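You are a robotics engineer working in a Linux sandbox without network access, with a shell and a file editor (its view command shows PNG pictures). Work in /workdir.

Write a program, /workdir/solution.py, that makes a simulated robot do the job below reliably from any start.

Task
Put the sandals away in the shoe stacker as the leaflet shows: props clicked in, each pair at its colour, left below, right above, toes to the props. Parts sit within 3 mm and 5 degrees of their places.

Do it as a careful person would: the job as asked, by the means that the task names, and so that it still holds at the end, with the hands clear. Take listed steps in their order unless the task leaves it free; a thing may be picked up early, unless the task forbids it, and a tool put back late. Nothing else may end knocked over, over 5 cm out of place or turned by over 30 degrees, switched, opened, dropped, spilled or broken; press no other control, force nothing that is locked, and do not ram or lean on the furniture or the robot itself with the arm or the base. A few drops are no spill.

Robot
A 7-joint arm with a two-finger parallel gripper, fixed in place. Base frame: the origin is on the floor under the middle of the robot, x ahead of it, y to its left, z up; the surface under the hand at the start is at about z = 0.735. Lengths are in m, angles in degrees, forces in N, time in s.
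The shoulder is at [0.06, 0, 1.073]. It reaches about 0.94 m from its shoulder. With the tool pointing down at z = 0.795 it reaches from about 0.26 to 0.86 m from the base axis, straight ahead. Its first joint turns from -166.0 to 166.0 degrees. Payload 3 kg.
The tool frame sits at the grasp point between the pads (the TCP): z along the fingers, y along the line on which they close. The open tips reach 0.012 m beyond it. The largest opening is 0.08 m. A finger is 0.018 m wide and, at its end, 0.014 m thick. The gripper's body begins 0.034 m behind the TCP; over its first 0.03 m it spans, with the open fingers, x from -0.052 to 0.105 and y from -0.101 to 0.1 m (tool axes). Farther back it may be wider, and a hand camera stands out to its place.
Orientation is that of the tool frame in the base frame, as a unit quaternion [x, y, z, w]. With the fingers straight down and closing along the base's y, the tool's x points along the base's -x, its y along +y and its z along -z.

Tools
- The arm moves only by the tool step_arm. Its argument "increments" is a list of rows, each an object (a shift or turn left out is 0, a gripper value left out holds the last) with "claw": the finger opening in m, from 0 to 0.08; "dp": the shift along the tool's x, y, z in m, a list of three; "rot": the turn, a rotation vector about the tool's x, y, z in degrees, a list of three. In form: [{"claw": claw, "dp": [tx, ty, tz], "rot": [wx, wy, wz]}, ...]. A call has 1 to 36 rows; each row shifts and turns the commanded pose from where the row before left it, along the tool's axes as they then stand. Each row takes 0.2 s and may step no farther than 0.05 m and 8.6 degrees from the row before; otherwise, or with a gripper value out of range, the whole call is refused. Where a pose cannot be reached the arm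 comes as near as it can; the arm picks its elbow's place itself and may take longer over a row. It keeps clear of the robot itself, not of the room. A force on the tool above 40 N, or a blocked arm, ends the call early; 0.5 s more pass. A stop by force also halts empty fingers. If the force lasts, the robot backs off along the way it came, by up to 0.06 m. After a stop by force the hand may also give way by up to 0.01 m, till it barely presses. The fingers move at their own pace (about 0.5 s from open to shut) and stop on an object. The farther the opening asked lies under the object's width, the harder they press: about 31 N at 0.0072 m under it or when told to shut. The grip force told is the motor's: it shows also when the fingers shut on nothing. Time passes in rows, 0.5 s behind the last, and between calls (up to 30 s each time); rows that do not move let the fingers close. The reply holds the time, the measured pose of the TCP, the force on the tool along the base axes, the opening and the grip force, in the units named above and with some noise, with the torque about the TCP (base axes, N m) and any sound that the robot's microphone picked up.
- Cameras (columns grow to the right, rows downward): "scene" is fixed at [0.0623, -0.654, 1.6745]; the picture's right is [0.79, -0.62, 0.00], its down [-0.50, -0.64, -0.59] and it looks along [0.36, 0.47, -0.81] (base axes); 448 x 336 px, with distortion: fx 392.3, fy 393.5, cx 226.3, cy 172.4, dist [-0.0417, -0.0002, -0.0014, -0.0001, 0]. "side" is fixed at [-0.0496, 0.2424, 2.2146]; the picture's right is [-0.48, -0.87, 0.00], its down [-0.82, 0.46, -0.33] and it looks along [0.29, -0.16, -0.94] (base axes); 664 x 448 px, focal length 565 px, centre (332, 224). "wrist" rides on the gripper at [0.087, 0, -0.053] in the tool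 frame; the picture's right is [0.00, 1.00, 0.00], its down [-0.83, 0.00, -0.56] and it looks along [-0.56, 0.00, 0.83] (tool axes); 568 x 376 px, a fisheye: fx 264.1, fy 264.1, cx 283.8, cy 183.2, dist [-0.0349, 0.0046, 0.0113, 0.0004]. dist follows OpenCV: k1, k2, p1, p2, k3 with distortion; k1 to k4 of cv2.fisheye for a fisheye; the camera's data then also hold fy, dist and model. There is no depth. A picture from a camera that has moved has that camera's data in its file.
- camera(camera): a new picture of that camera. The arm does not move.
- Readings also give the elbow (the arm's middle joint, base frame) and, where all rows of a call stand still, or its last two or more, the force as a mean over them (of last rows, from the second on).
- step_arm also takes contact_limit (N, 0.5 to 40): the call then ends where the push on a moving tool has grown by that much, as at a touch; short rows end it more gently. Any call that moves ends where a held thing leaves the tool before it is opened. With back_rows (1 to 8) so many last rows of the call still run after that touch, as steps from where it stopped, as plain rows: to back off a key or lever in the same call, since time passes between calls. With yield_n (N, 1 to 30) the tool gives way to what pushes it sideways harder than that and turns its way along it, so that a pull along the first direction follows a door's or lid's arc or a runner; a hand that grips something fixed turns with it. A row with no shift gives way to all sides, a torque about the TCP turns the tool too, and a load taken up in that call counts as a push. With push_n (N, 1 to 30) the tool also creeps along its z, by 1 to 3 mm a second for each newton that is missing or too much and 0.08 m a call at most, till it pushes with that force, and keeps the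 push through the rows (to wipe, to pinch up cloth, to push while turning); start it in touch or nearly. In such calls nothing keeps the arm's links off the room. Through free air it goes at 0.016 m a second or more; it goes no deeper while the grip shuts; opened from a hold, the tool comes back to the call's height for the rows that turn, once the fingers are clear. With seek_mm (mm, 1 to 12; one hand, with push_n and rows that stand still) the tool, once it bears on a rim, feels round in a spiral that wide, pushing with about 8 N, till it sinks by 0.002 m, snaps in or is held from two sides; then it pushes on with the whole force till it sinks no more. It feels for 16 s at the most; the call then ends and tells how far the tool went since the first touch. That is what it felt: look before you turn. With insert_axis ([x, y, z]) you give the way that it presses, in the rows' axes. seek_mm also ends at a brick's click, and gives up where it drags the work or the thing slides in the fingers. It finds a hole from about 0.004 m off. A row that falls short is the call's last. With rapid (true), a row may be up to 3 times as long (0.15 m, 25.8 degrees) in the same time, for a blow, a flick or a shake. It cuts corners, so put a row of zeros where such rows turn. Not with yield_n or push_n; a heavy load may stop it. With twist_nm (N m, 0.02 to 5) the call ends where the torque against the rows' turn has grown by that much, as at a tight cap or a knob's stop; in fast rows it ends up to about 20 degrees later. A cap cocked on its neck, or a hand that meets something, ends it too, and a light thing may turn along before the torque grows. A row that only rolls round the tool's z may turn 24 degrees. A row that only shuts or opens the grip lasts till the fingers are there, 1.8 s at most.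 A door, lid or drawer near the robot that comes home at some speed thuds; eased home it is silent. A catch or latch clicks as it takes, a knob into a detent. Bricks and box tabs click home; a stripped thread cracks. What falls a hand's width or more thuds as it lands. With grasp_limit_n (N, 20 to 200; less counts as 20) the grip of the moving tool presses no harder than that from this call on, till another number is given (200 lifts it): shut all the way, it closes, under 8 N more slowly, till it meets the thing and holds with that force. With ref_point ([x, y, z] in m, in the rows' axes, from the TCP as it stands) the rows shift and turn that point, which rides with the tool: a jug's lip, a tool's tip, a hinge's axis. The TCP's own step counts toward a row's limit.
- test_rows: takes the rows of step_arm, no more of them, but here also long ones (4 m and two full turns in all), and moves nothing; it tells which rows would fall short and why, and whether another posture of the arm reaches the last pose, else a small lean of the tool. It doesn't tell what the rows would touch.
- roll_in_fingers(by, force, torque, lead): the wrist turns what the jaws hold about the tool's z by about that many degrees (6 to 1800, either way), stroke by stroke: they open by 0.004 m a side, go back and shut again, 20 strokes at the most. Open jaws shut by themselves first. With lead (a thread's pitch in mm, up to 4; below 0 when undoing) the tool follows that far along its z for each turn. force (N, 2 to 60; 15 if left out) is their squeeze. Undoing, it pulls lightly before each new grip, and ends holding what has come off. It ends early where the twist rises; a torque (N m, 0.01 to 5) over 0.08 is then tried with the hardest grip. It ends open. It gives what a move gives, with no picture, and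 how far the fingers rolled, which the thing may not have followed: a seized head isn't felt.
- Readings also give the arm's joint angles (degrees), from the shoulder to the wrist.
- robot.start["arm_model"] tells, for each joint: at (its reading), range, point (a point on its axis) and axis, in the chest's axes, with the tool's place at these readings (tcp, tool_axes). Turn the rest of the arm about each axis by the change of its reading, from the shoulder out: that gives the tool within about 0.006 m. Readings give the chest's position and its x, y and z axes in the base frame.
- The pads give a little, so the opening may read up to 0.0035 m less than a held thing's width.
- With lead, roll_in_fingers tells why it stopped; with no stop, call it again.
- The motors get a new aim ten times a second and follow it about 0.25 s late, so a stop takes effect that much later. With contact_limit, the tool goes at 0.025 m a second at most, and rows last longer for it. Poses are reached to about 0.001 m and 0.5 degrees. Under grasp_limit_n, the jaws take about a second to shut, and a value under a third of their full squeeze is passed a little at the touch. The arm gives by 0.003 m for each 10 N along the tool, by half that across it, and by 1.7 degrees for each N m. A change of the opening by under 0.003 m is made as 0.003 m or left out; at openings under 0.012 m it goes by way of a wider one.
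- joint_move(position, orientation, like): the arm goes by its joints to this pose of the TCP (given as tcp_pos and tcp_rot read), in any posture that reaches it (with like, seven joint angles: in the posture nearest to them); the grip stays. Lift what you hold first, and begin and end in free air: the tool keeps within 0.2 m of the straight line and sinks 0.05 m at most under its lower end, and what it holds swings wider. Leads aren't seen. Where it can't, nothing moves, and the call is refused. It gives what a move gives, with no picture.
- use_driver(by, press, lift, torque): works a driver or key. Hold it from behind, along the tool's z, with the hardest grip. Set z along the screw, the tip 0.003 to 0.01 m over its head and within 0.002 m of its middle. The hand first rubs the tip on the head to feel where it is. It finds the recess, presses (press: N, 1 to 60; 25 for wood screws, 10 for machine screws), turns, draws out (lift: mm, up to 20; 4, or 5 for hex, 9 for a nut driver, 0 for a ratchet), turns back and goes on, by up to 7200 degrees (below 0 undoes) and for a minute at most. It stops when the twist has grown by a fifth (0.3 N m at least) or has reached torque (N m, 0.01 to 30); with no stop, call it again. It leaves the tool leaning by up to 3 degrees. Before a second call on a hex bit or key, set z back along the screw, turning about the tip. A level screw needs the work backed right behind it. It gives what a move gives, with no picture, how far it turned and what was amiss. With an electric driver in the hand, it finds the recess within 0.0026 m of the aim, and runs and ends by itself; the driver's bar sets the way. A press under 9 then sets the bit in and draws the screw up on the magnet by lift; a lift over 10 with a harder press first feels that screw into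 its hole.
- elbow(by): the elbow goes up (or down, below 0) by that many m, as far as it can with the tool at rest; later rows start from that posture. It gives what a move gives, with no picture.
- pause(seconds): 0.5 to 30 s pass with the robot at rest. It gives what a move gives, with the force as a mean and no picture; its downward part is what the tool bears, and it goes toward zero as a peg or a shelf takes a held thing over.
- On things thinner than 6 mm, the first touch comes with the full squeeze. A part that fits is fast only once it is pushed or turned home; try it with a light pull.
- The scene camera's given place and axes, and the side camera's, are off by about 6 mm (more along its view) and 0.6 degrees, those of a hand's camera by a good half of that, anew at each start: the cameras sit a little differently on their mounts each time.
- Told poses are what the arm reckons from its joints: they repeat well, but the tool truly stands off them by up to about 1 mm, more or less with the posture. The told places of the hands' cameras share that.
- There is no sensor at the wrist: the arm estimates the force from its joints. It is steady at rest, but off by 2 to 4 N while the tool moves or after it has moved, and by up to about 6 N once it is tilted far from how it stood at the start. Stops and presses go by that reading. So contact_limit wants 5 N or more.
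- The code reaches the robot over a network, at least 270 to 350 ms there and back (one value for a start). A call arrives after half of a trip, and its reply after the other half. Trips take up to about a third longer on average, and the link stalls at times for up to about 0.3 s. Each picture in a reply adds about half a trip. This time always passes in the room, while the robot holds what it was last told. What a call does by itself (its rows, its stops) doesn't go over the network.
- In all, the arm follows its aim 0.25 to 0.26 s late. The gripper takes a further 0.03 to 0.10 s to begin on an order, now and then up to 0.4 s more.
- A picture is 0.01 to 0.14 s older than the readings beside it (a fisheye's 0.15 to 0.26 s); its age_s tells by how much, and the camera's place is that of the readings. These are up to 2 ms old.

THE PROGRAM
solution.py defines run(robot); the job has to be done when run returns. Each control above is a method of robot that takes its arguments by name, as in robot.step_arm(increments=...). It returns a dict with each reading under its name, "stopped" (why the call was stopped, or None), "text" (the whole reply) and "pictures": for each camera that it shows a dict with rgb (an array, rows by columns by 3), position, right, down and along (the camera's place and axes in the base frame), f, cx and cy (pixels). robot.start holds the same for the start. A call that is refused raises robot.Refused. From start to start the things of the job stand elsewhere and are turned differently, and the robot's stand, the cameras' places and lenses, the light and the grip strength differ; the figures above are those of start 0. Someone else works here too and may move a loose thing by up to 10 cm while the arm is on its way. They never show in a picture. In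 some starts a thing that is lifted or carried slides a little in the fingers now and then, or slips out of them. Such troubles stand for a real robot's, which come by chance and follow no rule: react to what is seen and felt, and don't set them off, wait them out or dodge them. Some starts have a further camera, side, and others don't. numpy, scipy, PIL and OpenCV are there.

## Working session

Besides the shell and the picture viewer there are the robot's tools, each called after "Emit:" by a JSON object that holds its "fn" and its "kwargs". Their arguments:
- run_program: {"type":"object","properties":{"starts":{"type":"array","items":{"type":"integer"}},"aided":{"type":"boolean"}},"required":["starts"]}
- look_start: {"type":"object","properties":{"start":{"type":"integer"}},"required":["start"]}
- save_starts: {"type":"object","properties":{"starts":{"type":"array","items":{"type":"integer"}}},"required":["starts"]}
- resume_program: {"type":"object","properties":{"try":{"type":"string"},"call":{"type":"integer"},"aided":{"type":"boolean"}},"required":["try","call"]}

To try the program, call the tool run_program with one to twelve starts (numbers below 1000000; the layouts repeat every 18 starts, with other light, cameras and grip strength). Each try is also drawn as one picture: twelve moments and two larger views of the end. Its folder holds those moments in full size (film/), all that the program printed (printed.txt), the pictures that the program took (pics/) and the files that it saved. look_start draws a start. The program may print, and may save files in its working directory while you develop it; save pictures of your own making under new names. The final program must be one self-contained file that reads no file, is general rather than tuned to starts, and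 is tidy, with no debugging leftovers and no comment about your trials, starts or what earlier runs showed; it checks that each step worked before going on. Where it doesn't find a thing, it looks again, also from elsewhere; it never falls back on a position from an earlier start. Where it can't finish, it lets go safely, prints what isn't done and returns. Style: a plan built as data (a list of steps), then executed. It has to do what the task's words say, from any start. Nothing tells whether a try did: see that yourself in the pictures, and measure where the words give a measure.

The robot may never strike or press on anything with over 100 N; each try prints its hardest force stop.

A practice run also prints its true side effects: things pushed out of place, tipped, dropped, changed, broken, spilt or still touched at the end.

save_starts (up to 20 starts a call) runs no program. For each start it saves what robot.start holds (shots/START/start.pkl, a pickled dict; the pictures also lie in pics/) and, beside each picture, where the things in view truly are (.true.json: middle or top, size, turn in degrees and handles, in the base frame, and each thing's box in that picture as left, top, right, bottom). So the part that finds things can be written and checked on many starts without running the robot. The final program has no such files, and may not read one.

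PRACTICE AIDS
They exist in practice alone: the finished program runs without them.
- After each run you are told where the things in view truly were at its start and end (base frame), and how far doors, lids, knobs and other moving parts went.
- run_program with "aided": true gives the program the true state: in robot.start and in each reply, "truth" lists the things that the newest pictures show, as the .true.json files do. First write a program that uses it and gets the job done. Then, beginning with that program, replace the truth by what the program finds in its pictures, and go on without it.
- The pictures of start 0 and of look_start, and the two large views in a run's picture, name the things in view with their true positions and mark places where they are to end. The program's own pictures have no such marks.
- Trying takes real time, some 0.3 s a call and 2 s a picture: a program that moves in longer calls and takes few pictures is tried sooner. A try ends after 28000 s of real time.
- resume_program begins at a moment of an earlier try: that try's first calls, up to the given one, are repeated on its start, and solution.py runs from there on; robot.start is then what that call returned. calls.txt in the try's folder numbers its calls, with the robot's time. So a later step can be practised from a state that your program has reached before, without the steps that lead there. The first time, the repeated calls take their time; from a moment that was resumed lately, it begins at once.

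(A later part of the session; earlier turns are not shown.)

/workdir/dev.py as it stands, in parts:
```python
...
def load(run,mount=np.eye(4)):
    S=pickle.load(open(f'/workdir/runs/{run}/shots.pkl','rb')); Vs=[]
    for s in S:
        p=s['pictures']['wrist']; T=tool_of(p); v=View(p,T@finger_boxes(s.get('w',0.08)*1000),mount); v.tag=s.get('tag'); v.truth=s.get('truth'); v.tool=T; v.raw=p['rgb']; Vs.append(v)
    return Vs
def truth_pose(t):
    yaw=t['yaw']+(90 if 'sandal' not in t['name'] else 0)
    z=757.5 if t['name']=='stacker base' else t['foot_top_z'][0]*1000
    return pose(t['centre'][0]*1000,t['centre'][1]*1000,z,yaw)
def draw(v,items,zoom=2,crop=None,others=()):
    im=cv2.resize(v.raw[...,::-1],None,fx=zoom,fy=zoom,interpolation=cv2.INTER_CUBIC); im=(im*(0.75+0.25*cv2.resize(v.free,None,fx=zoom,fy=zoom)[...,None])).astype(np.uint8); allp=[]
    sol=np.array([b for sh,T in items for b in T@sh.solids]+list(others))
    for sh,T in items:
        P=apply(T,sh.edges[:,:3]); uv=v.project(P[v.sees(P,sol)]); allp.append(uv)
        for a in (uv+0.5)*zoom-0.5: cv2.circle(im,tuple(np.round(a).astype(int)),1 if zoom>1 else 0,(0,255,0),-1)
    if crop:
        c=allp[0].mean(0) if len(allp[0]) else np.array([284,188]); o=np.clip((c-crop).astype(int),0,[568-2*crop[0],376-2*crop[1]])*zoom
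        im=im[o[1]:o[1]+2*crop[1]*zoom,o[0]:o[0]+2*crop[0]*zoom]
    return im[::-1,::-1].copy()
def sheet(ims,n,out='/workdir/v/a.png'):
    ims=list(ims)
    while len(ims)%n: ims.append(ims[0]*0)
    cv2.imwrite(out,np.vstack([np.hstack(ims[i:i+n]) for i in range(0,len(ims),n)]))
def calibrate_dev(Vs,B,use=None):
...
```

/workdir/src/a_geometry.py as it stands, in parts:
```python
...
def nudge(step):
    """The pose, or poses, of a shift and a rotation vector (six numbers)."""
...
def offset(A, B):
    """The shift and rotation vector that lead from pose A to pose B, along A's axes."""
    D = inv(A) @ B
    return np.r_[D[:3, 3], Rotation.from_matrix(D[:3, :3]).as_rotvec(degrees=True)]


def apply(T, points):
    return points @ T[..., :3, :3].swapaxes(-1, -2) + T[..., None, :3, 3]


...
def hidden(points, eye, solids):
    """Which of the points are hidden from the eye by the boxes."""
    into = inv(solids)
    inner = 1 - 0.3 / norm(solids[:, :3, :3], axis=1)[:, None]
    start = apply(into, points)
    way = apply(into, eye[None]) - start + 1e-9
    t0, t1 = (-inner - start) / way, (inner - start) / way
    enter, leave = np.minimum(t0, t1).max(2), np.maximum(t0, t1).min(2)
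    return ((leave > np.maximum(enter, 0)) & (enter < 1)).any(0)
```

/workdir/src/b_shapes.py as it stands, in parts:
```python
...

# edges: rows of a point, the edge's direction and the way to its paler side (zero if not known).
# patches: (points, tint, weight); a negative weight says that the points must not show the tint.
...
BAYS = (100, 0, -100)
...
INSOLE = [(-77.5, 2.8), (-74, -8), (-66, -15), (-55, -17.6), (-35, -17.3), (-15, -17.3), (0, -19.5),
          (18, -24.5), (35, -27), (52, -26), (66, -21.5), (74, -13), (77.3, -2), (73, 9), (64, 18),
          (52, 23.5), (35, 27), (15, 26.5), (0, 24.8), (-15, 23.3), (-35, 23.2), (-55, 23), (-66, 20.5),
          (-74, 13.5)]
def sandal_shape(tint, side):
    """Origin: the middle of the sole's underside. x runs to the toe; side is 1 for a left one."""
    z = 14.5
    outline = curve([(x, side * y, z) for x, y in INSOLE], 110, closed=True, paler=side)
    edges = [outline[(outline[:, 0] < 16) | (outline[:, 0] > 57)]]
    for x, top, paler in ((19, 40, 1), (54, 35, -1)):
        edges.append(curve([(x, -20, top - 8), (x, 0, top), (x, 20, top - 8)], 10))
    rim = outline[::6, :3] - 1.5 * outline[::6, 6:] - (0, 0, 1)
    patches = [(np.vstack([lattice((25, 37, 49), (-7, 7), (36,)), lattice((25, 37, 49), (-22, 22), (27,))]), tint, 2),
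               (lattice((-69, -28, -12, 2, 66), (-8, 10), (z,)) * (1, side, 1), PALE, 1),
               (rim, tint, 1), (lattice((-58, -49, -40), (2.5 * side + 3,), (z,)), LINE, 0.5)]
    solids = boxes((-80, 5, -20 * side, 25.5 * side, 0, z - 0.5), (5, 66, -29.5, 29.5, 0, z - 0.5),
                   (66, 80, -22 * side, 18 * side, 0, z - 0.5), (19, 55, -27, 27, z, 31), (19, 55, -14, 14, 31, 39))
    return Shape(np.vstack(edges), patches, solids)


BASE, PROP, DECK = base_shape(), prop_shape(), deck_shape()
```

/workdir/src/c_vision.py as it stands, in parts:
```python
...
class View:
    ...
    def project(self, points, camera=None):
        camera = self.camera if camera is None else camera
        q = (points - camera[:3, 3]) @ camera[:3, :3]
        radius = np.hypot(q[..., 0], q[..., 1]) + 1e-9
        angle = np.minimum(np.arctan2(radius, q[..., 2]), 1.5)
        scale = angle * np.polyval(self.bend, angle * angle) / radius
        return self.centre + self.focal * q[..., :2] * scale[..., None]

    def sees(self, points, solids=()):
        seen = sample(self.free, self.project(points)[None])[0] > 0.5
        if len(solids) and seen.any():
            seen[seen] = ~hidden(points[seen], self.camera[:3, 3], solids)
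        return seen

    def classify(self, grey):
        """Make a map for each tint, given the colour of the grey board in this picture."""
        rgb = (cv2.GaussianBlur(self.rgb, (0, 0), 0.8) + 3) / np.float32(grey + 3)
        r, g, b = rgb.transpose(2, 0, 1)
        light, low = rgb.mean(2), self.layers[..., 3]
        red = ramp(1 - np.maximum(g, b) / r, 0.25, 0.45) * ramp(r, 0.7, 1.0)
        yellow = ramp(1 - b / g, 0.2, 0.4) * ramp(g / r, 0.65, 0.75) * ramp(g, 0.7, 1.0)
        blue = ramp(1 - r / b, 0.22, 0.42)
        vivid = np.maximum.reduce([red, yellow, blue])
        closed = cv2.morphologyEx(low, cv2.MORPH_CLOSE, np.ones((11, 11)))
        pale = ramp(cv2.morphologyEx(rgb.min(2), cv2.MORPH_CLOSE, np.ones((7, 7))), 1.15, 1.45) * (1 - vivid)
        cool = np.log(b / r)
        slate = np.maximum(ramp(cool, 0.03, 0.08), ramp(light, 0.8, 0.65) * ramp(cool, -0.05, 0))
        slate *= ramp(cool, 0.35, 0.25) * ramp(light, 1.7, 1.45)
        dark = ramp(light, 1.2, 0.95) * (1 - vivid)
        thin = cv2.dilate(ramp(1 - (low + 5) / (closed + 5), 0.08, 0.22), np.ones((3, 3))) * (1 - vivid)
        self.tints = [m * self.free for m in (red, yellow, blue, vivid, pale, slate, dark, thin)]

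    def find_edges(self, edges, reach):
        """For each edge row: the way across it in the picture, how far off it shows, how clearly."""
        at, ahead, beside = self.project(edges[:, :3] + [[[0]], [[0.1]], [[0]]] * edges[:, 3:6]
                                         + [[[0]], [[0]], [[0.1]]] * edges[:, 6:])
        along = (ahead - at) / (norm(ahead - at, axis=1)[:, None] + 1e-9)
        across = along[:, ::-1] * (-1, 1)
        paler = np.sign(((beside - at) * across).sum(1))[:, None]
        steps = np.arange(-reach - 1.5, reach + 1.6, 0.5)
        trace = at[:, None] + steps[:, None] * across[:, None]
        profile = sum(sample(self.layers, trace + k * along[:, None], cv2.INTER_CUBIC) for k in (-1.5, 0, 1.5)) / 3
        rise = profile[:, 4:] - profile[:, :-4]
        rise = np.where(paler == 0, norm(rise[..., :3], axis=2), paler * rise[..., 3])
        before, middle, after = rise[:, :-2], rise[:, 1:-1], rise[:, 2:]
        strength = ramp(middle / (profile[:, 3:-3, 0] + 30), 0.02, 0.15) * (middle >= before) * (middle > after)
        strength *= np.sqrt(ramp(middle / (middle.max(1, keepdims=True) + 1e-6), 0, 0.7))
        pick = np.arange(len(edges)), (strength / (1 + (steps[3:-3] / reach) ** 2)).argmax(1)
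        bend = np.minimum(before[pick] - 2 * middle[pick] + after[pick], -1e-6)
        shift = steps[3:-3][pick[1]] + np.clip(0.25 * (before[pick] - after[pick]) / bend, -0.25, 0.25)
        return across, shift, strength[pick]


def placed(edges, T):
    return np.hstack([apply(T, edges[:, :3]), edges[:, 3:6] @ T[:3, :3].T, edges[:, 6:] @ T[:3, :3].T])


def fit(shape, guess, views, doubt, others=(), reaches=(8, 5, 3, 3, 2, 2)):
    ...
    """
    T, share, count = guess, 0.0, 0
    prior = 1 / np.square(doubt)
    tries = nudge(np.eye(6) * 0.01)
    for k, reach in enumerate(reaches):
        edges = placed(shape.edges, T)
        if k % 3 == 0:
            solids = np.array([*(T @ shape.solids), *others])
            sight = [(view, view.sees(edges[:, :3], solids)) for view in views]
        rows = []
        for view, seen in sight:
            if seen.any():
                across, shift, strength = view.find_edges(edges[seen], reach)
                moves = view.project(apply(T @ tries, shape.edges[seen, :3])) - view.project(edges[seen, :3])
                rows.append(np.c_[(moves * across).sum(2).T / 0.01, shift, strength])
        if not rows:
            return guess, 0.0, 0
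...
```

View /workdir/v/a.png

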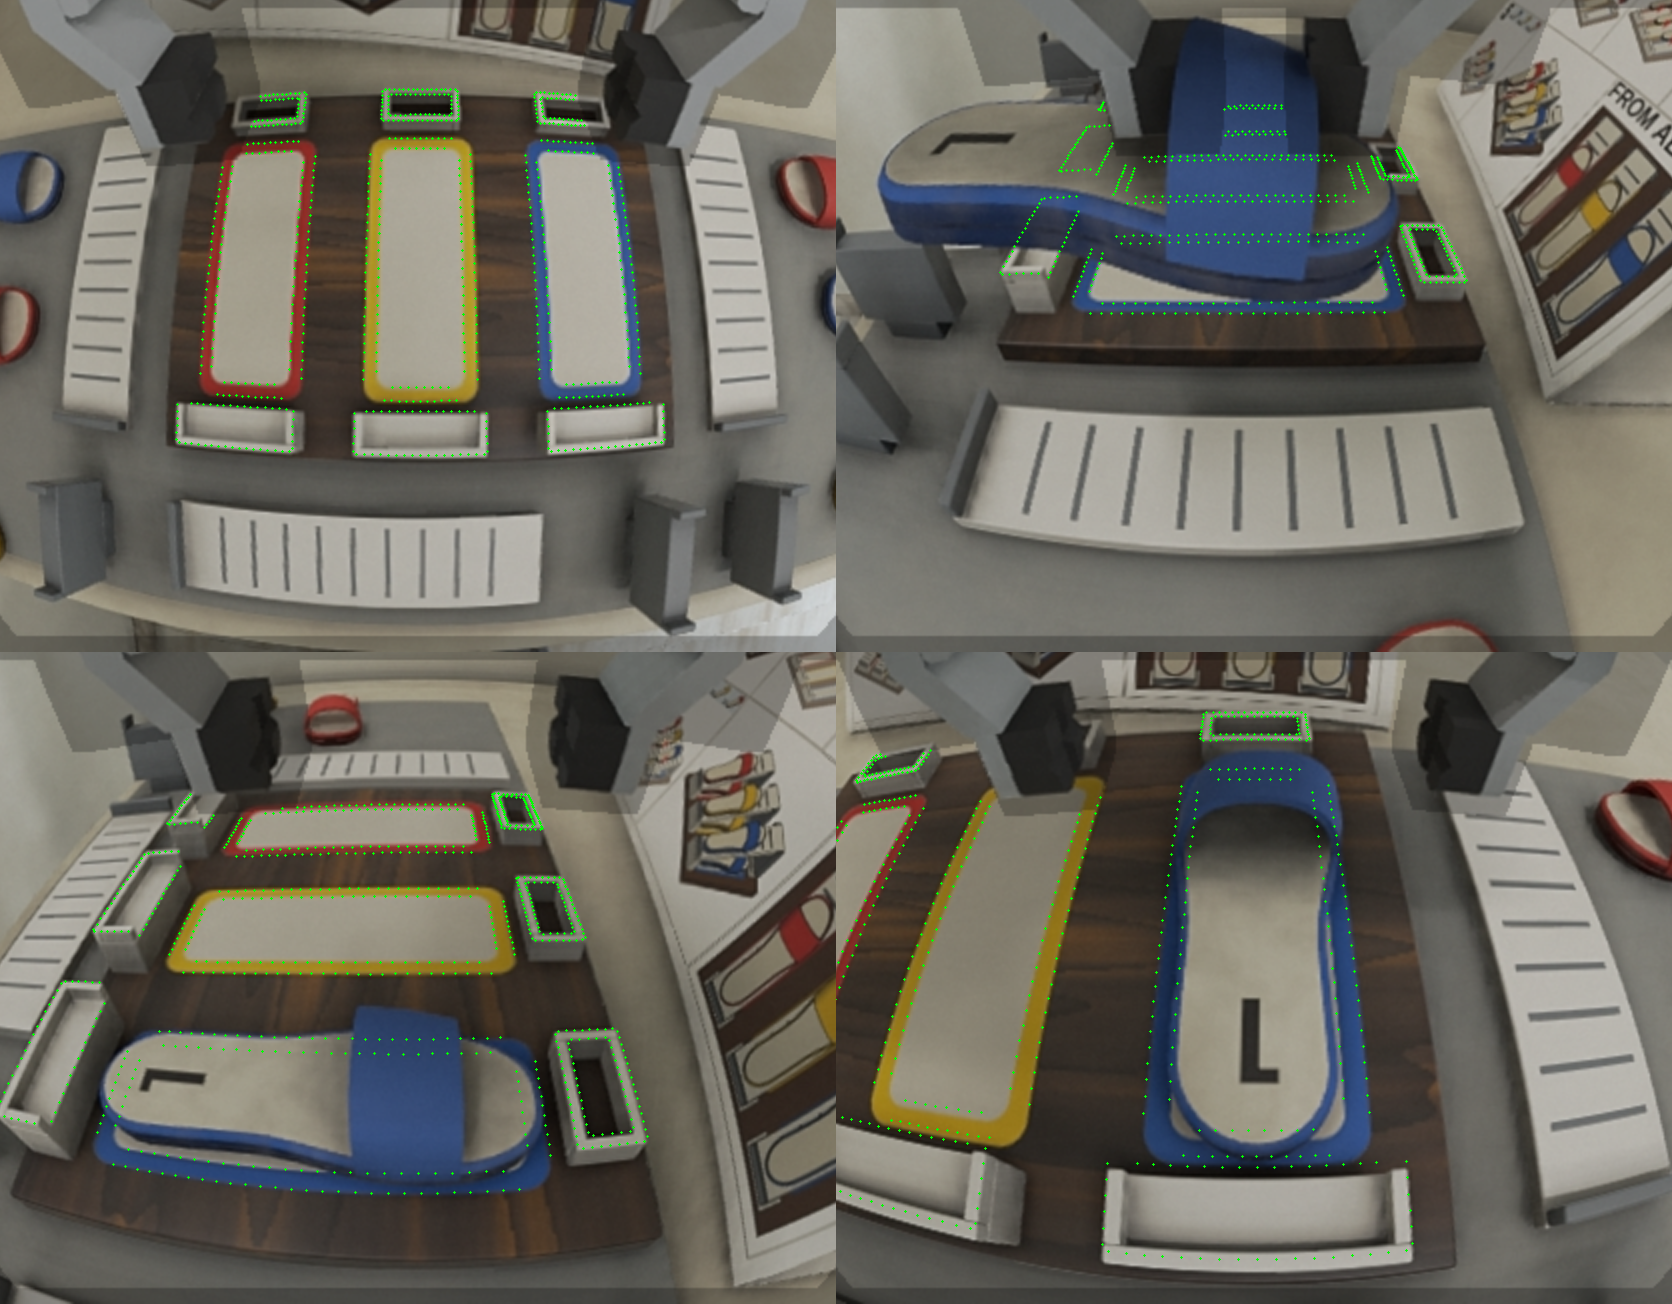

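```bash
cd /workdir && python3 - <<'E'
import re
s=open('src/b_shapes.py').read()
a=s.index('# edges: rows'); b=s.index('BAYS = ')
s=s[:a]+'''# edges: rows of a point, the edge's direction, the way to its paler side (zero if not known) and
#   a flag for the rim of a pale top, which stands out only while the face under it is turned away.
# patches: (points, tint, weight); a negative weight says that the points must not show the tint.
Shape = namedtuple('Shape', 'edges patches solids')
UP = np.array([0.0, 0.0, 1.0])


def line(*stops, paler=0, rim=False, step=3.0, margin=1.5):
    """Edge rows along straight pieces; paler is 1 or -1 for the left or right side, or 'up'."""
    rows = []
    for a, b in zip(np.array(stops[:-1], float), np.array(stops[1:], float)):
        length = norm(b - a)
        way = (b - a) / length
        side = UP if paler == 'up' else paler * np.cross(UP, way)
        for s in np.linspace(margin, length - margin, max(2, round(length / step))):
            rows.append([*(a + s * way), *way, *side, rim])
    return np.array(rows)


def ring(x0, x1, y0, y1, z, **options):
    return line((x0, y0, z), (x1, y0, z), (x1, y1, z), (x0, y1, z), (x0, y0, z), **options)


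def posts(xs, ys, z0, z1):
    return np.vstack([line((x, y, z0), (x, y, z1)) for x, y in product(xs, ys)])


def curve(stops, count, closed=False, paler=0):
    """Edge rows along a smooth curve through the stops."""
    stops = np.array(stops + stops[:1] if closed else stops, float)
    along = np.r_[0, np.cumsum(norm(np.diff(stops, axis=0), axis=1))]
    spline = CubicSpline(along, stops, bc_type='periodic' if closed else 'natural')
    s = (np.arange(count) + 0.5) * along[-1] / count
    way = spline(s, 1) / norm(spline(s, 1), axis=1)[:, None]
    return np.c_[spline(s), way, paler * np.cross(UP, way), np.zeros(count)]


'''+s[b:]
open('src/b_shapes.py','w').write(s)
s=open('src/c_vision.py').read()
s=s.replace("* edges[:, 6:])\n        along","* edges[:, 6:9])\n        along")
s=s.replace('''    return np.hstack([apply(T, edges[:, :3]), edges[:, 3:6] @ T[:3, :3].T, edges[:, 6:] @ T[:3, :3].T])''','''    turn = T[:3, :3].T
    return np.c_[apply(T, edges[:, :3]), edges[:, 3:6] @ turn, edges[:, 6:9] @ turn, edges[:, 9]]''')
s=s.replace("view.sees(edges[:, :3], solids))","view.sees_edges(edges, solids))")
s=s.replace('''    def classify(''','''    def sees_edges(self, edges, solids):
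        turned_away = ((self.camera[:3, 3] - edges[:, :3]) * edges[:, 6:9]).sum(1) > 0
        return self.sees(edges[:, :3], solids) & (turned_away | (edges[:, 9] == 0))

    def classify(''')
open('src/c_vision.py','w').write(s)
s=open('src/b_shapes.py').read().replace("rim = outline[::6, :3] - 1.5 * outline[::6, 6:]","rim = outline[::6, :3] - 1.5 * outline[::6, 6:9]"); open('src/b_shapes.py','w').write(s)
s=open('dev.py').read().replace("uv=v.project(P[v.sees(P,sol)])","uv=v.project(P[v.sees_edges(placed(sh.edges,T),sol)])"); open('dev.py','w').write(s)
E
cat > refine.py <<'E'
from dev import *
class P(dict):
    __getattr__=dict.__getitem__
def base_e(p):
    E=[]
    for y in BAYS:
        E+=[ring(-p.ox,p.ox,y-p.oy,y+p.oy,p.oz,step=6,margin=12),ring(-p.ix,p.ix,y-p.iy,y+p.iy,0,paler=1,step=6,margin=9),
            ring(p.s0,p.s1,y-p.sy,y+p.sy,p.sz,paler=1,rim=True,step=3.2),ring(p.s0,p.s1,y-p.sy,y+p.sy,p.pz,paler='up',step=3.2),
            ring(p.h0,p.h1,y-p.hy,y+p.hy,p.sz,paler=-1,step=3.2),
            line((p.c1,y+p.cy,p.cz),(p.c0,y+p.cy,p.cz),(p.c0,y-p.cy,p.cz),(p.c1,y-p.cy,p.cz),paler=1,rim=True,step=4),
            line((p.c1,y-29,p.shz),(p.c1,y+29,p.shz),paler=1,rim=True,step=4.1),ring(p.c0,p.c1,y-p.cy,y+p.cy,p.pz,paler='up',step=4)]
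    return np.vstack(E)
base_p=P(ox=82.6,oy=32,oz=0,ix=75,iy=24.8,s0=88.6,s1=113.4,sy=24.4,sz=12.3,pz=-0.5,h0=92.8,h1=109.2,hy=20.2,c0=-111.5,c1=-89,cy=33.9,cz=26.5,shz=19.7)
def prop_e(p):
    t,w,ear=p.t,p.w,p.ear
    E=[ring(-t,t,-ear,ear,p.sh),ring(-t,t,ear,w,75),ring(-t,t,-w,-ear,75),ring(-p.tt,p.tt,-p.tw,p.tw,0),posts((-t,t),(-w,w),p.th,75),posts((-t,t),(-ear,ear),p.sh,75),posts((-p.tt,p.tt),(-p.tw,p.tw),0,p.th)]
    for s in(-1,1): E.append(line((-t,s*p.tw,p.th),(-t,s*w,p.th),(t,s*w,p.th),(t,s*p.tw,p.th)))
    return np.vstack(E)
prop_p=P(t=7.8,w=34.8,ear=30.3,sh=65,tt=7.8,tw=20,th=15)
def deck_e(p):
    E=[line((-105,-p.w,p.z),(111,-p.w,p.z),(111,p.w,p.z),(-105,p.w,p.z),paler=1,rim=True,step=5),ring(-111,111,-p.w,p.w,0,paler='up',step=5.1),
       ring(p.l0,p.l1,-p.lw,p.lw,p.lz,step=4.1),line((p.l1,p.w,p.z),(p.l1,-p.w,p.z),paler=1,step=4.1)]
    for i in range(9):
        x=p.s0+p.sp*(i-4)
        E+=[line((x-p.sw,-22,p.sz),(x-p.sw,22,p.sz),paler=1,step=8.2,margin=3),line((x+p.sw,-22,p.sz),(x+p.sw,22,p.sz),paler=-1,step=8.2,margin=3)]
    return np.vstack(E)
deck_p=P(w=29,z=9,l0=-111,l1=-105,lw=29,lz=21,s0=1.5,sp=20,sw=1.5,sz=9)
INS=np.array(INSOLE); NI=np.roll(INS,-1,0)-np.roll(INS,1,0); NI=NI[:,::-1]*(1,-1)/norm(NI,axis=1)[:,None]
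def insole(p): return INS+NI*np.array([p['n%d'%i] for i in range(len(INS))])[:,None]
KEEP=None
def sandal_e(p,side):
    global KEEP
    o=curve([(x,side*y,p.z+p.zx*x/80+p.zq*(x/80)**2) for x,y in insole(p)],110,closed=True,paler=side)
    if KEEP is None: KEEP=(o[:,0]<16)|(o[:,0]>57)
    E=[o[KEEP]]
    for x,top,y0,d,xs in((p.rx,p.rz,p.ry,p.rd,p.rs),(p.fx,p.fz,p.fy,p.fd,p.fs)):
        E.append(curve([(x+xs,side*(y0-16),top-d),(x,side*y0,top),(x+xs,side*(y0+16),top-d)],10))
    return np.vstack(E)
sandal_p=P(z=14.5,zx=0,zq=0,rx=19,rz=39,ry=0,rd=4,rs=0,fx=54,fz=35,fy=0,fd=4,fs=0,**{'n%d'%i:0 for i in range(len(INS))})
def bundle(obs,objs,models,params,sig=1.5,reaches=(5,4,3,2,2,2),camsig=(0.4,0.08)):
    """obs: (view,[obj idx],others); objs: [model name,T,doubt,solids]"""
    names=[(m,k) for m in params for k in params[m]]; p0={m:P(params[m]) for m in params}; cams=[v.camera.copy() for v,_,_ in obs]; g=[o[1].copy() for o in objs]
    n=len(names)+6*len(objs)+6*len(obs); tries=nudge(np.eye(6)*0.01)
    for reach in reaches:
        H=np.zeros((n,n)); b=np.zeros(n); E={m:f(params[pm]) for m,(f,pm) in models.items()}; D={}
        for m,(f,pm) in models.items():
            D[m]=[(i,(f(P({**params[pm],k:params[pm][k]+1e-3}))[:,:3]-E[m][:,:3])/1e-3) for i,(q,k) in enumerate(names) if q==pm]
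        rs={}
        for vi,(v,oi,others) in enumerate(obs):
            sol=np.array([x for j in oi for x in objs[j][1]@objs[j][3]]+list(others))
            for j in oi:
                m,T=objs[j][:2]; e=placed(E[m],T); seen=v.sees_edges(e,sol)
                if seen.sum()<5: continue
                ac,sh,st=v.find_edges(e[seen],reach); W=e[seen,:3]; uv=v.project(W); J=np.zeros((len(W),n))
                G=np.stack([((v.project(W+0.01*a)-uv)*ac).sum(1)/0.01 for a in np.eye(3)],1)
                for i,d in D[m]: J[:,i]=((d[seen]@T[:3,:3].T)*G).sum(1)
                o=len(names)+6*j; J[:,o:o+6]=((apply(T@tries,E[m][seen,:3])-W)*G).sum(2).T/0.01
                o=len(names)+6*len(objs)+6*vi; J[:,o:o+6]=np.array([((v.project(W,v.camera@t)-uv)*ac).sum(1) for t in tries]).T/0.01
                w=st/(1+(sh/(0.35*reach))**2)**2*4; H+=J.T*w@J; b+=J.T*w@sh; rs.setdefault(m,[]).extend(abs(sh[st>0.3]))
        pr=np.r_[[1/sig**2]*len(names),np.concatenate([1/np.square(o[2]) for o in objs]),np.tile([1/camsig[0]**2]*3+[1/camsig[1]**2]*3,len(obs))]
        cur=np.r_[[params[m][k]-p0[m][k] for m,k in names],np.concatenate([offset(a,o[1]) for a,o in zip(g,objs)]),np.concatenate([offset(c,o[0].camera) for c,o in zip(cams,obs)])]
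        C=inv(H+np.diag(pr)); x=C@(b-pr*cur)
        for i,(m,k) in enumerate(names): params[m][k]+=x[i]
        for j,o in enumerate(objs): o[1]=o[1]@nudge(x[len(names)+6*j:][:6])
        for vi,(v,_,_) in enumerate(obs): v.camera=v.camera@nudge(x[len(names)+6*len(objs)+6*vi:][:6])
    print({m:round(np.median(r),2) for m,r in rs.items()})
    for m in params: print(m,' '.join('%s=%.2f(%.2f)'%(k,params[m][k],np.sqrt(C[i,i])) for i,(q,k) in enumerate(names) if q==m))
if __name__=='__main__':
    models={'base':(base_e,'base'),'prop':(prop_e,'prop'),'deck':(deck_e,'deck'),'L':(lambda p:sandal_e(p,1),'sandal'),'R':(lambda p:sandal_e(p,-1),'sandal')}
    params={'base':base_p,'prop':prop_p,'deck':deck_p,'sandal':sandal_p}
    sol={'base':BASE.solids,'prop':PROP.solids,'deck':DECK.solids,'L':sandal_shape(0,1).solids,'R':sandal_shape(0,-1).solids}
    obs=[];objs=[]
    for runs,use,cal in ((('002_start0','003_start0'),None,None),(('006_start8',),[1,2,3,4,5,6],[0,1,2,3,4,5]),(('005_start7',),range(5),range(5)),(('005_start3',),range(5),range(5))):
        Vs=sum([load(r) for r in runs],[]); b=[t for v in Vs for t in v.truth if t['name']=='stacker base'][0]; B=truth_pose(b)
        B,x,n,r=calibrate_dev(Vs,B,cal); print(x,n,r); idx={}
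        for v in (Vs if use is None else [Vs[i] for i in use]):
            oi=[]
            for t in v.truth:
                m={'stacker base':'base','deck prop':'prop','stacker deck':'deck'}.get(t['name'],'S' if 'sandal' in t['name'] else None)
                if m is None: continue
                T=B if m=='base' else truth_pose(t)
                if m=='S':
                    l=(inv(B)@T)[1,3]>0; m='L' if l!=t['name'].startswith('red') else 'R'
                if norm(T[:3,3]-v.camera[:3,3])>(400 if m=='base' else 300): continue
                key=(m,tuple(t['centre']))
                if key not in idx: idx[key]=len(objs); objs.append([m,T,(1,1,0.1,0.05,0.05,1) if t['tilt']==0 else (2,2,4,4,4,1),sol[m],T.copy(),runs[0]])
                oi.append(idx[key])
            obs.append((v,oi,[]))
    print(len(obs),len(objs)); bundle(obs,objs,models,params)
    for m in models: print(m,np.array([offset(o[4],o[1]) for o in objs if o[0]==m]).mean(0),np.array([offset(o[4],o[1]) for o in objs if o[0]==m]).std(0))
    print(insole(sandal_p).round(1).tolist())
    ims=[]
    for m in ('prop','deck','L','R'):
        c=sorted([(norm(objs[j][1][:3,3]-v.camera[:3,3]-v.camera[:3,2]*100),vi,j) for vi,(v,oi,_) in enumerate(obs) for j in oi if objs[j][0]==m])
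        for _,vi,j in c[:5:2]: ims.append(draw(obs[vi][0],[(Shape(models[m][0](params[models[m][1]]),None,sol[m]),objs[j][1])],2,(130,85)))
    sheet(ims,3)
E
python3 refine.py
```

```text
[-1.21 -0.83 -1.14 -0.02 -0.13  0.07 -0.09 -0.85  0.03  0.06] 27 0.1172031862620031
[ 0.01  0.35  3.34  0.09  0.21 -0.02 -2.57  0.53  0.01  0.02] 4 0.08673006882686911
[ 0.35  1.26 -1.35 -0.21 -0.26 -0.01 -1.34  0.61 -0.01  0.08] 4 0.07009438938052881
[ 3.05 -1.84  0.69  0.17  0.03 -0.03 -2.36  0.85  0.   -0.05] 4 0.06801842955701712
61 29
{'L': np.float64(0.14), 'deck': np.float64(0.15), 'base': np.float64(0.11), 'prop': np.float64(0.22), 'R': np.float64(0.17)}
base ox=82.41(0.02) oy=31.93(0.01) oz=0.04(0.02) ix=75.10(0.02) iy=24.83(0.01) s0=88.39(0.03) s1=113.44(0.03) sy=24.52(0.02) sz=12.66(0.04) pz=0.42(0.04) h0=92.78(0.03) h1=109.12(0.03) hy=20.16(0.03) c0=-111.50(0.03) c1=-88.92(0.02) cy=34.02(0.03) cz=26.58(0.06) shz=19.00(0.10)
prop t=7.58(0.03) w=34.63(0.04) ear=30.37(0.04) sh=64.25(0.07) tt=7.38(0.08) tw=20.00(1.50) th=14.90(0.10)
deck w=29.00(1.50) z=5.45(1.04) l0=-111.21(0.07) l1=-105.33(0.09) lw=28.78(0.13) lz=20.32(0.10) s0=0.91(0.07) sp=20.00(0.01) sw=1.54(0.01) sz=9.31(0.08)
sandal z=14.09(0.13) zx=0.74(0.07) zq=0.82(0.09) rx=18.97(0.28) rz=39.10(0.15) ry=1.70(0.46) rd=3.23(0.26) rs=0.01(0.12) fx=52.79(0.99) fz=34.69(0.99) fy=-0.10(0.74) fd=4.27(1.16) fs=-1.03(1.15) n0=0.21(0.29) n1=1.07(0.30) n2=0.92(0.31) n3=0.16(0.30) n4=-0.10(0.27) n5=-0.19(0.25) n6=-0.45(0.25) n7=-0.84(0.34) n8=-0.50(1.29) n9=-0.40(0.35) n10=0.59(0.30) n11=1.05(0.28) n12=-0.77(0.29) n13=0.41(0.28) n14=0.31(0.29) n15=0.57(0.44) n16=-0.43(0.98) n17=-0.34(0.26) n18=-0.82(0.25) n19=-0.51(0.25) n20=-0.39(0.27) n21=-0.60(0.30) n22=-0.86(0.30) n23=-0.79(0.30)
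base [ 0.25  0.04  0.   -0.01  0.01 -0.02] [0.23 0.6  0.05 0.02 0.02 0.02]
prop [ 0.02 -0.45 -0.14  0.11 -0.19  0.07] [0.78 0.45 0.27 0.26 0.48 0.2 ]
deck [ 0.77 -0.06  0.01  0.    0.   -0.04] [0.7  0.34 0.05 0.   0.01 0.14]
L [ 0.31 -0.24 -0.02 -0.01  0.   -0.06] [1.   0.77 0.04 0.01 0.01 0.39]
R [ 0.07  0.11  0.03  0.   -0.    0.17] [0.64 0.36 0.13 0.   0.   0.33]
[[-77.7, 2.8], [-74.9, -8.6], [-66.4, -15.8], [-55.0, -17.8], [-35.0, -17.2], [-15.0, -17.1], [0.1, -19.1], [18.2, -23.7], [35.0, -26.5], [51.9, -25.6], [66.3, -22.0], [74.9, -13.5], [76.5, -2.0], [73.3, 9.2], [64.2, 18.3], [52.2, 24.0], [35.0, 26.6], [15.0, 26.2], [0.1, 24.0], [-15.0, 22.8], [-35.0, 22.8], [-54.9, 22.4], [-65.6, 19.7], [-73.3, 13.1]]
```

View /workdir/v/a.png

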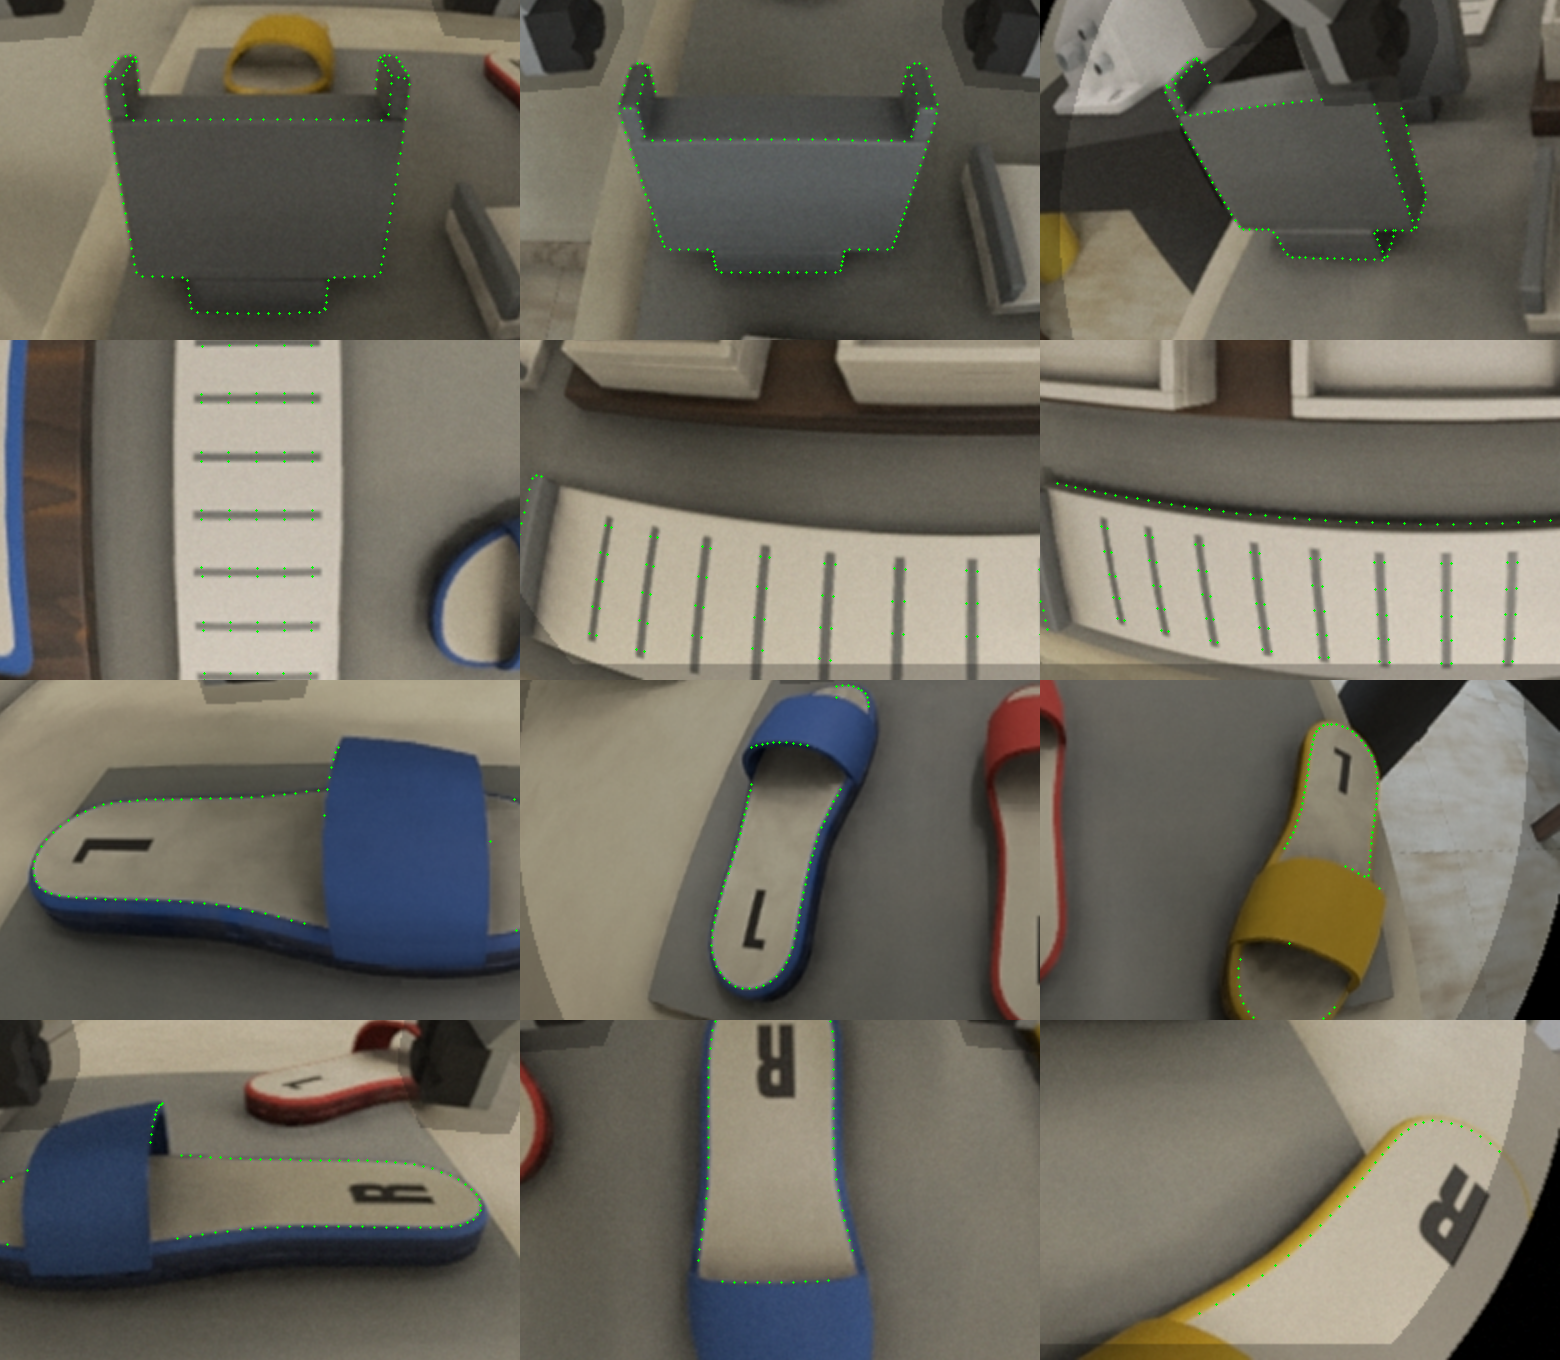

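```bash
cd /workdir && sed -i 's|inner = 1 - 0.3 / norm|inner = 1 - 0.6 / norm|' src/a_geometry.py && python3 - <<'E'
s=open('refine.py').read()
s=s.replace("    obs=[];objs=[]\n","    for m in ('prop','deck','L','R'):\n        b=sol[m].copy()\n        for k in range(3): b[:,k,k]=np.maximum(b[:,k,k]-(0.6 if m in('prop','deck') else 2),0.7)\n        sol[m]=b\n    obs=[];objs=[]\n")
s=s.replace("ring(-111,111,-p.w,p.w,0,paler='up',step=5.1)","ring(-111,111,-p.w,p.w,p.bz,paler='up',step=5.1)").replace("deck_p=P(w=29,","deck_p=P(bz=0,w=29,")
s=s.replace("for _,vi,j in c[:5:2]","for _,vi,j in (c[:5:2] if m!='deck' else c[:12:4])")
open('refine.py','w').write(s)
E
python3 refine.py
```

```text
[-1.21 -0.84 -1.14 -0.02 -0.13  0.07 -0.09 -0.85  0.03  0.06] 27 0.11733420404752337
[ 0.01  0.35  3.34  0.09  0.21 -0.02 -2.57  0.52  0.01  0.02] 4 0.08629224161016752
[ 0.36  1.26 -1.35 -0.21 -0.26 -0.01 -1.34  0.62 -0.01  0.08] 4 0.06997033028932265
[ 3.05 -1.84  0.69  0.17  0.03 -0.03 -2.36  0.85  0.   -0.05] 4 0.06801842955701712
61 29
{'L': np.float64(0.13), 'deck': np.float64(0.14), 'base': np.float64(0.11), 'prop': np.float64(0.29), 'R': np.float64(0.18)}
base ox=82.42(0.02) oy=31.93(0.01) oz=0.04(0.02) ix=75.10(0.02) iy=24.83(0.01) s0=88.39(0.03) s1=113.44(0.03) sy=24.52(0.02) sz=12.66(0.04) pz=0.43(0.04) h0=92.78(0.03) h1=109.12(0.03) hy=20.16(0.03) c0=-111.50(0.03) c1=-88.92(0.02) cy=34.03(0.02) cz=26.58(0.06) shz=19.04(0.10)
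prop t=7.53(0.02) w=34.70(0.03) ear=30.43(0.04) sh=64.09(0.06) tt=7.49(0.06) tw=19.65(0.06) th=14.78(0.09)
deck bz=1.62(0.10) w=28.80(0.02) z=8.86(0.08) l0=-110.38(0.05) l1=-105.13(0.05) lw=28.61(0.08) lz=20.53(0.09) s0=1.79(0.04) sp=20.00(0.01) sw=1.54(0.01) sz=9.32(0.07)
sandal z=14.14(0.12) zx=0.76(0.07) zq=0.75(0.08) rx=18.99(0.28) rz=39.20(0.14) ry=1.36(0.39) rd=2.91(0.20) rs=-0.03(0.11) fx=52.16(0.38) fz=33.25(0.38) fy=-0.88(0.67) fd=2.28(0.54) fs=-0.53(0.38) n0=0.14(0.29) n1=1.05(0.30) n2=0.93(0.30) n3=0.18(0.29) n4=-0.09(0.27) n5=-0.20(0.25) n6=-0.50(0.25) n7=-0.89(0.34) n8=-0.50(1.29) n9=-0.53(0.33) n10=0.50(0.29) n11=1.03(0.28) n12=-0.72(0.28) n13=0.49(0.28) n14=0.40(0.28) n15=0.46(0.42) n16=-0.33(0.98) n17=-0.26(0.26) n18=-0.78(0.25) n19=-0.51(0.25) n20=-0.42(0.27) n21=-0.66(0.29) n22=-0.91(0.29) n23=-0.82(0.30)
base [ 0.32  0.04  0.   -0.01  0.   -0.03] [0.26 0.65 0.05 0.02 0.02 0.02]
prop [-0.06 -0.51 -0.05  0.08 -0.14  0.07] [0.77 0.44 0.1  0.19 0.39 0.32]
deck [-0.02  0.23  0.    0.    0.02 -0.03] [0.66 0.88 0.05 0.02 0.02 0.21]
L [ 0.3  -0.25 -0.02 -0.01  0.   -0.12] [0.95 0.75 0.04 0.01 0.01 0.34]
R [ 0.03  0.14  0.02 -0.   -0.01  0.22] [0.6  0.42 0.13 0.01 0.01 0.28]
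[[-77.6, 2.8], [-74.9, -8.6], [-66.4, -15.8], [-55.0, -17.8], [-35.0, -17.2], [-15.0, -17.1], [0.1, -19.0], [18.2, -23.6], [35.0, -26.5], [51.9, -25.5], [66.3, -21.9], [74.9, -13.5], [76.6, -2.0], [73.4, 9.3], [64.2, 18.3], [52.1, 23.9], [35.0, 26.7], [15.0, 26.2], [0.1, 24.0], [-15.0, 22.8], [-35.0, 22.8], [-54.9, 22.3], [-65.6, 19.7], [-73.3, 13.1]]
```

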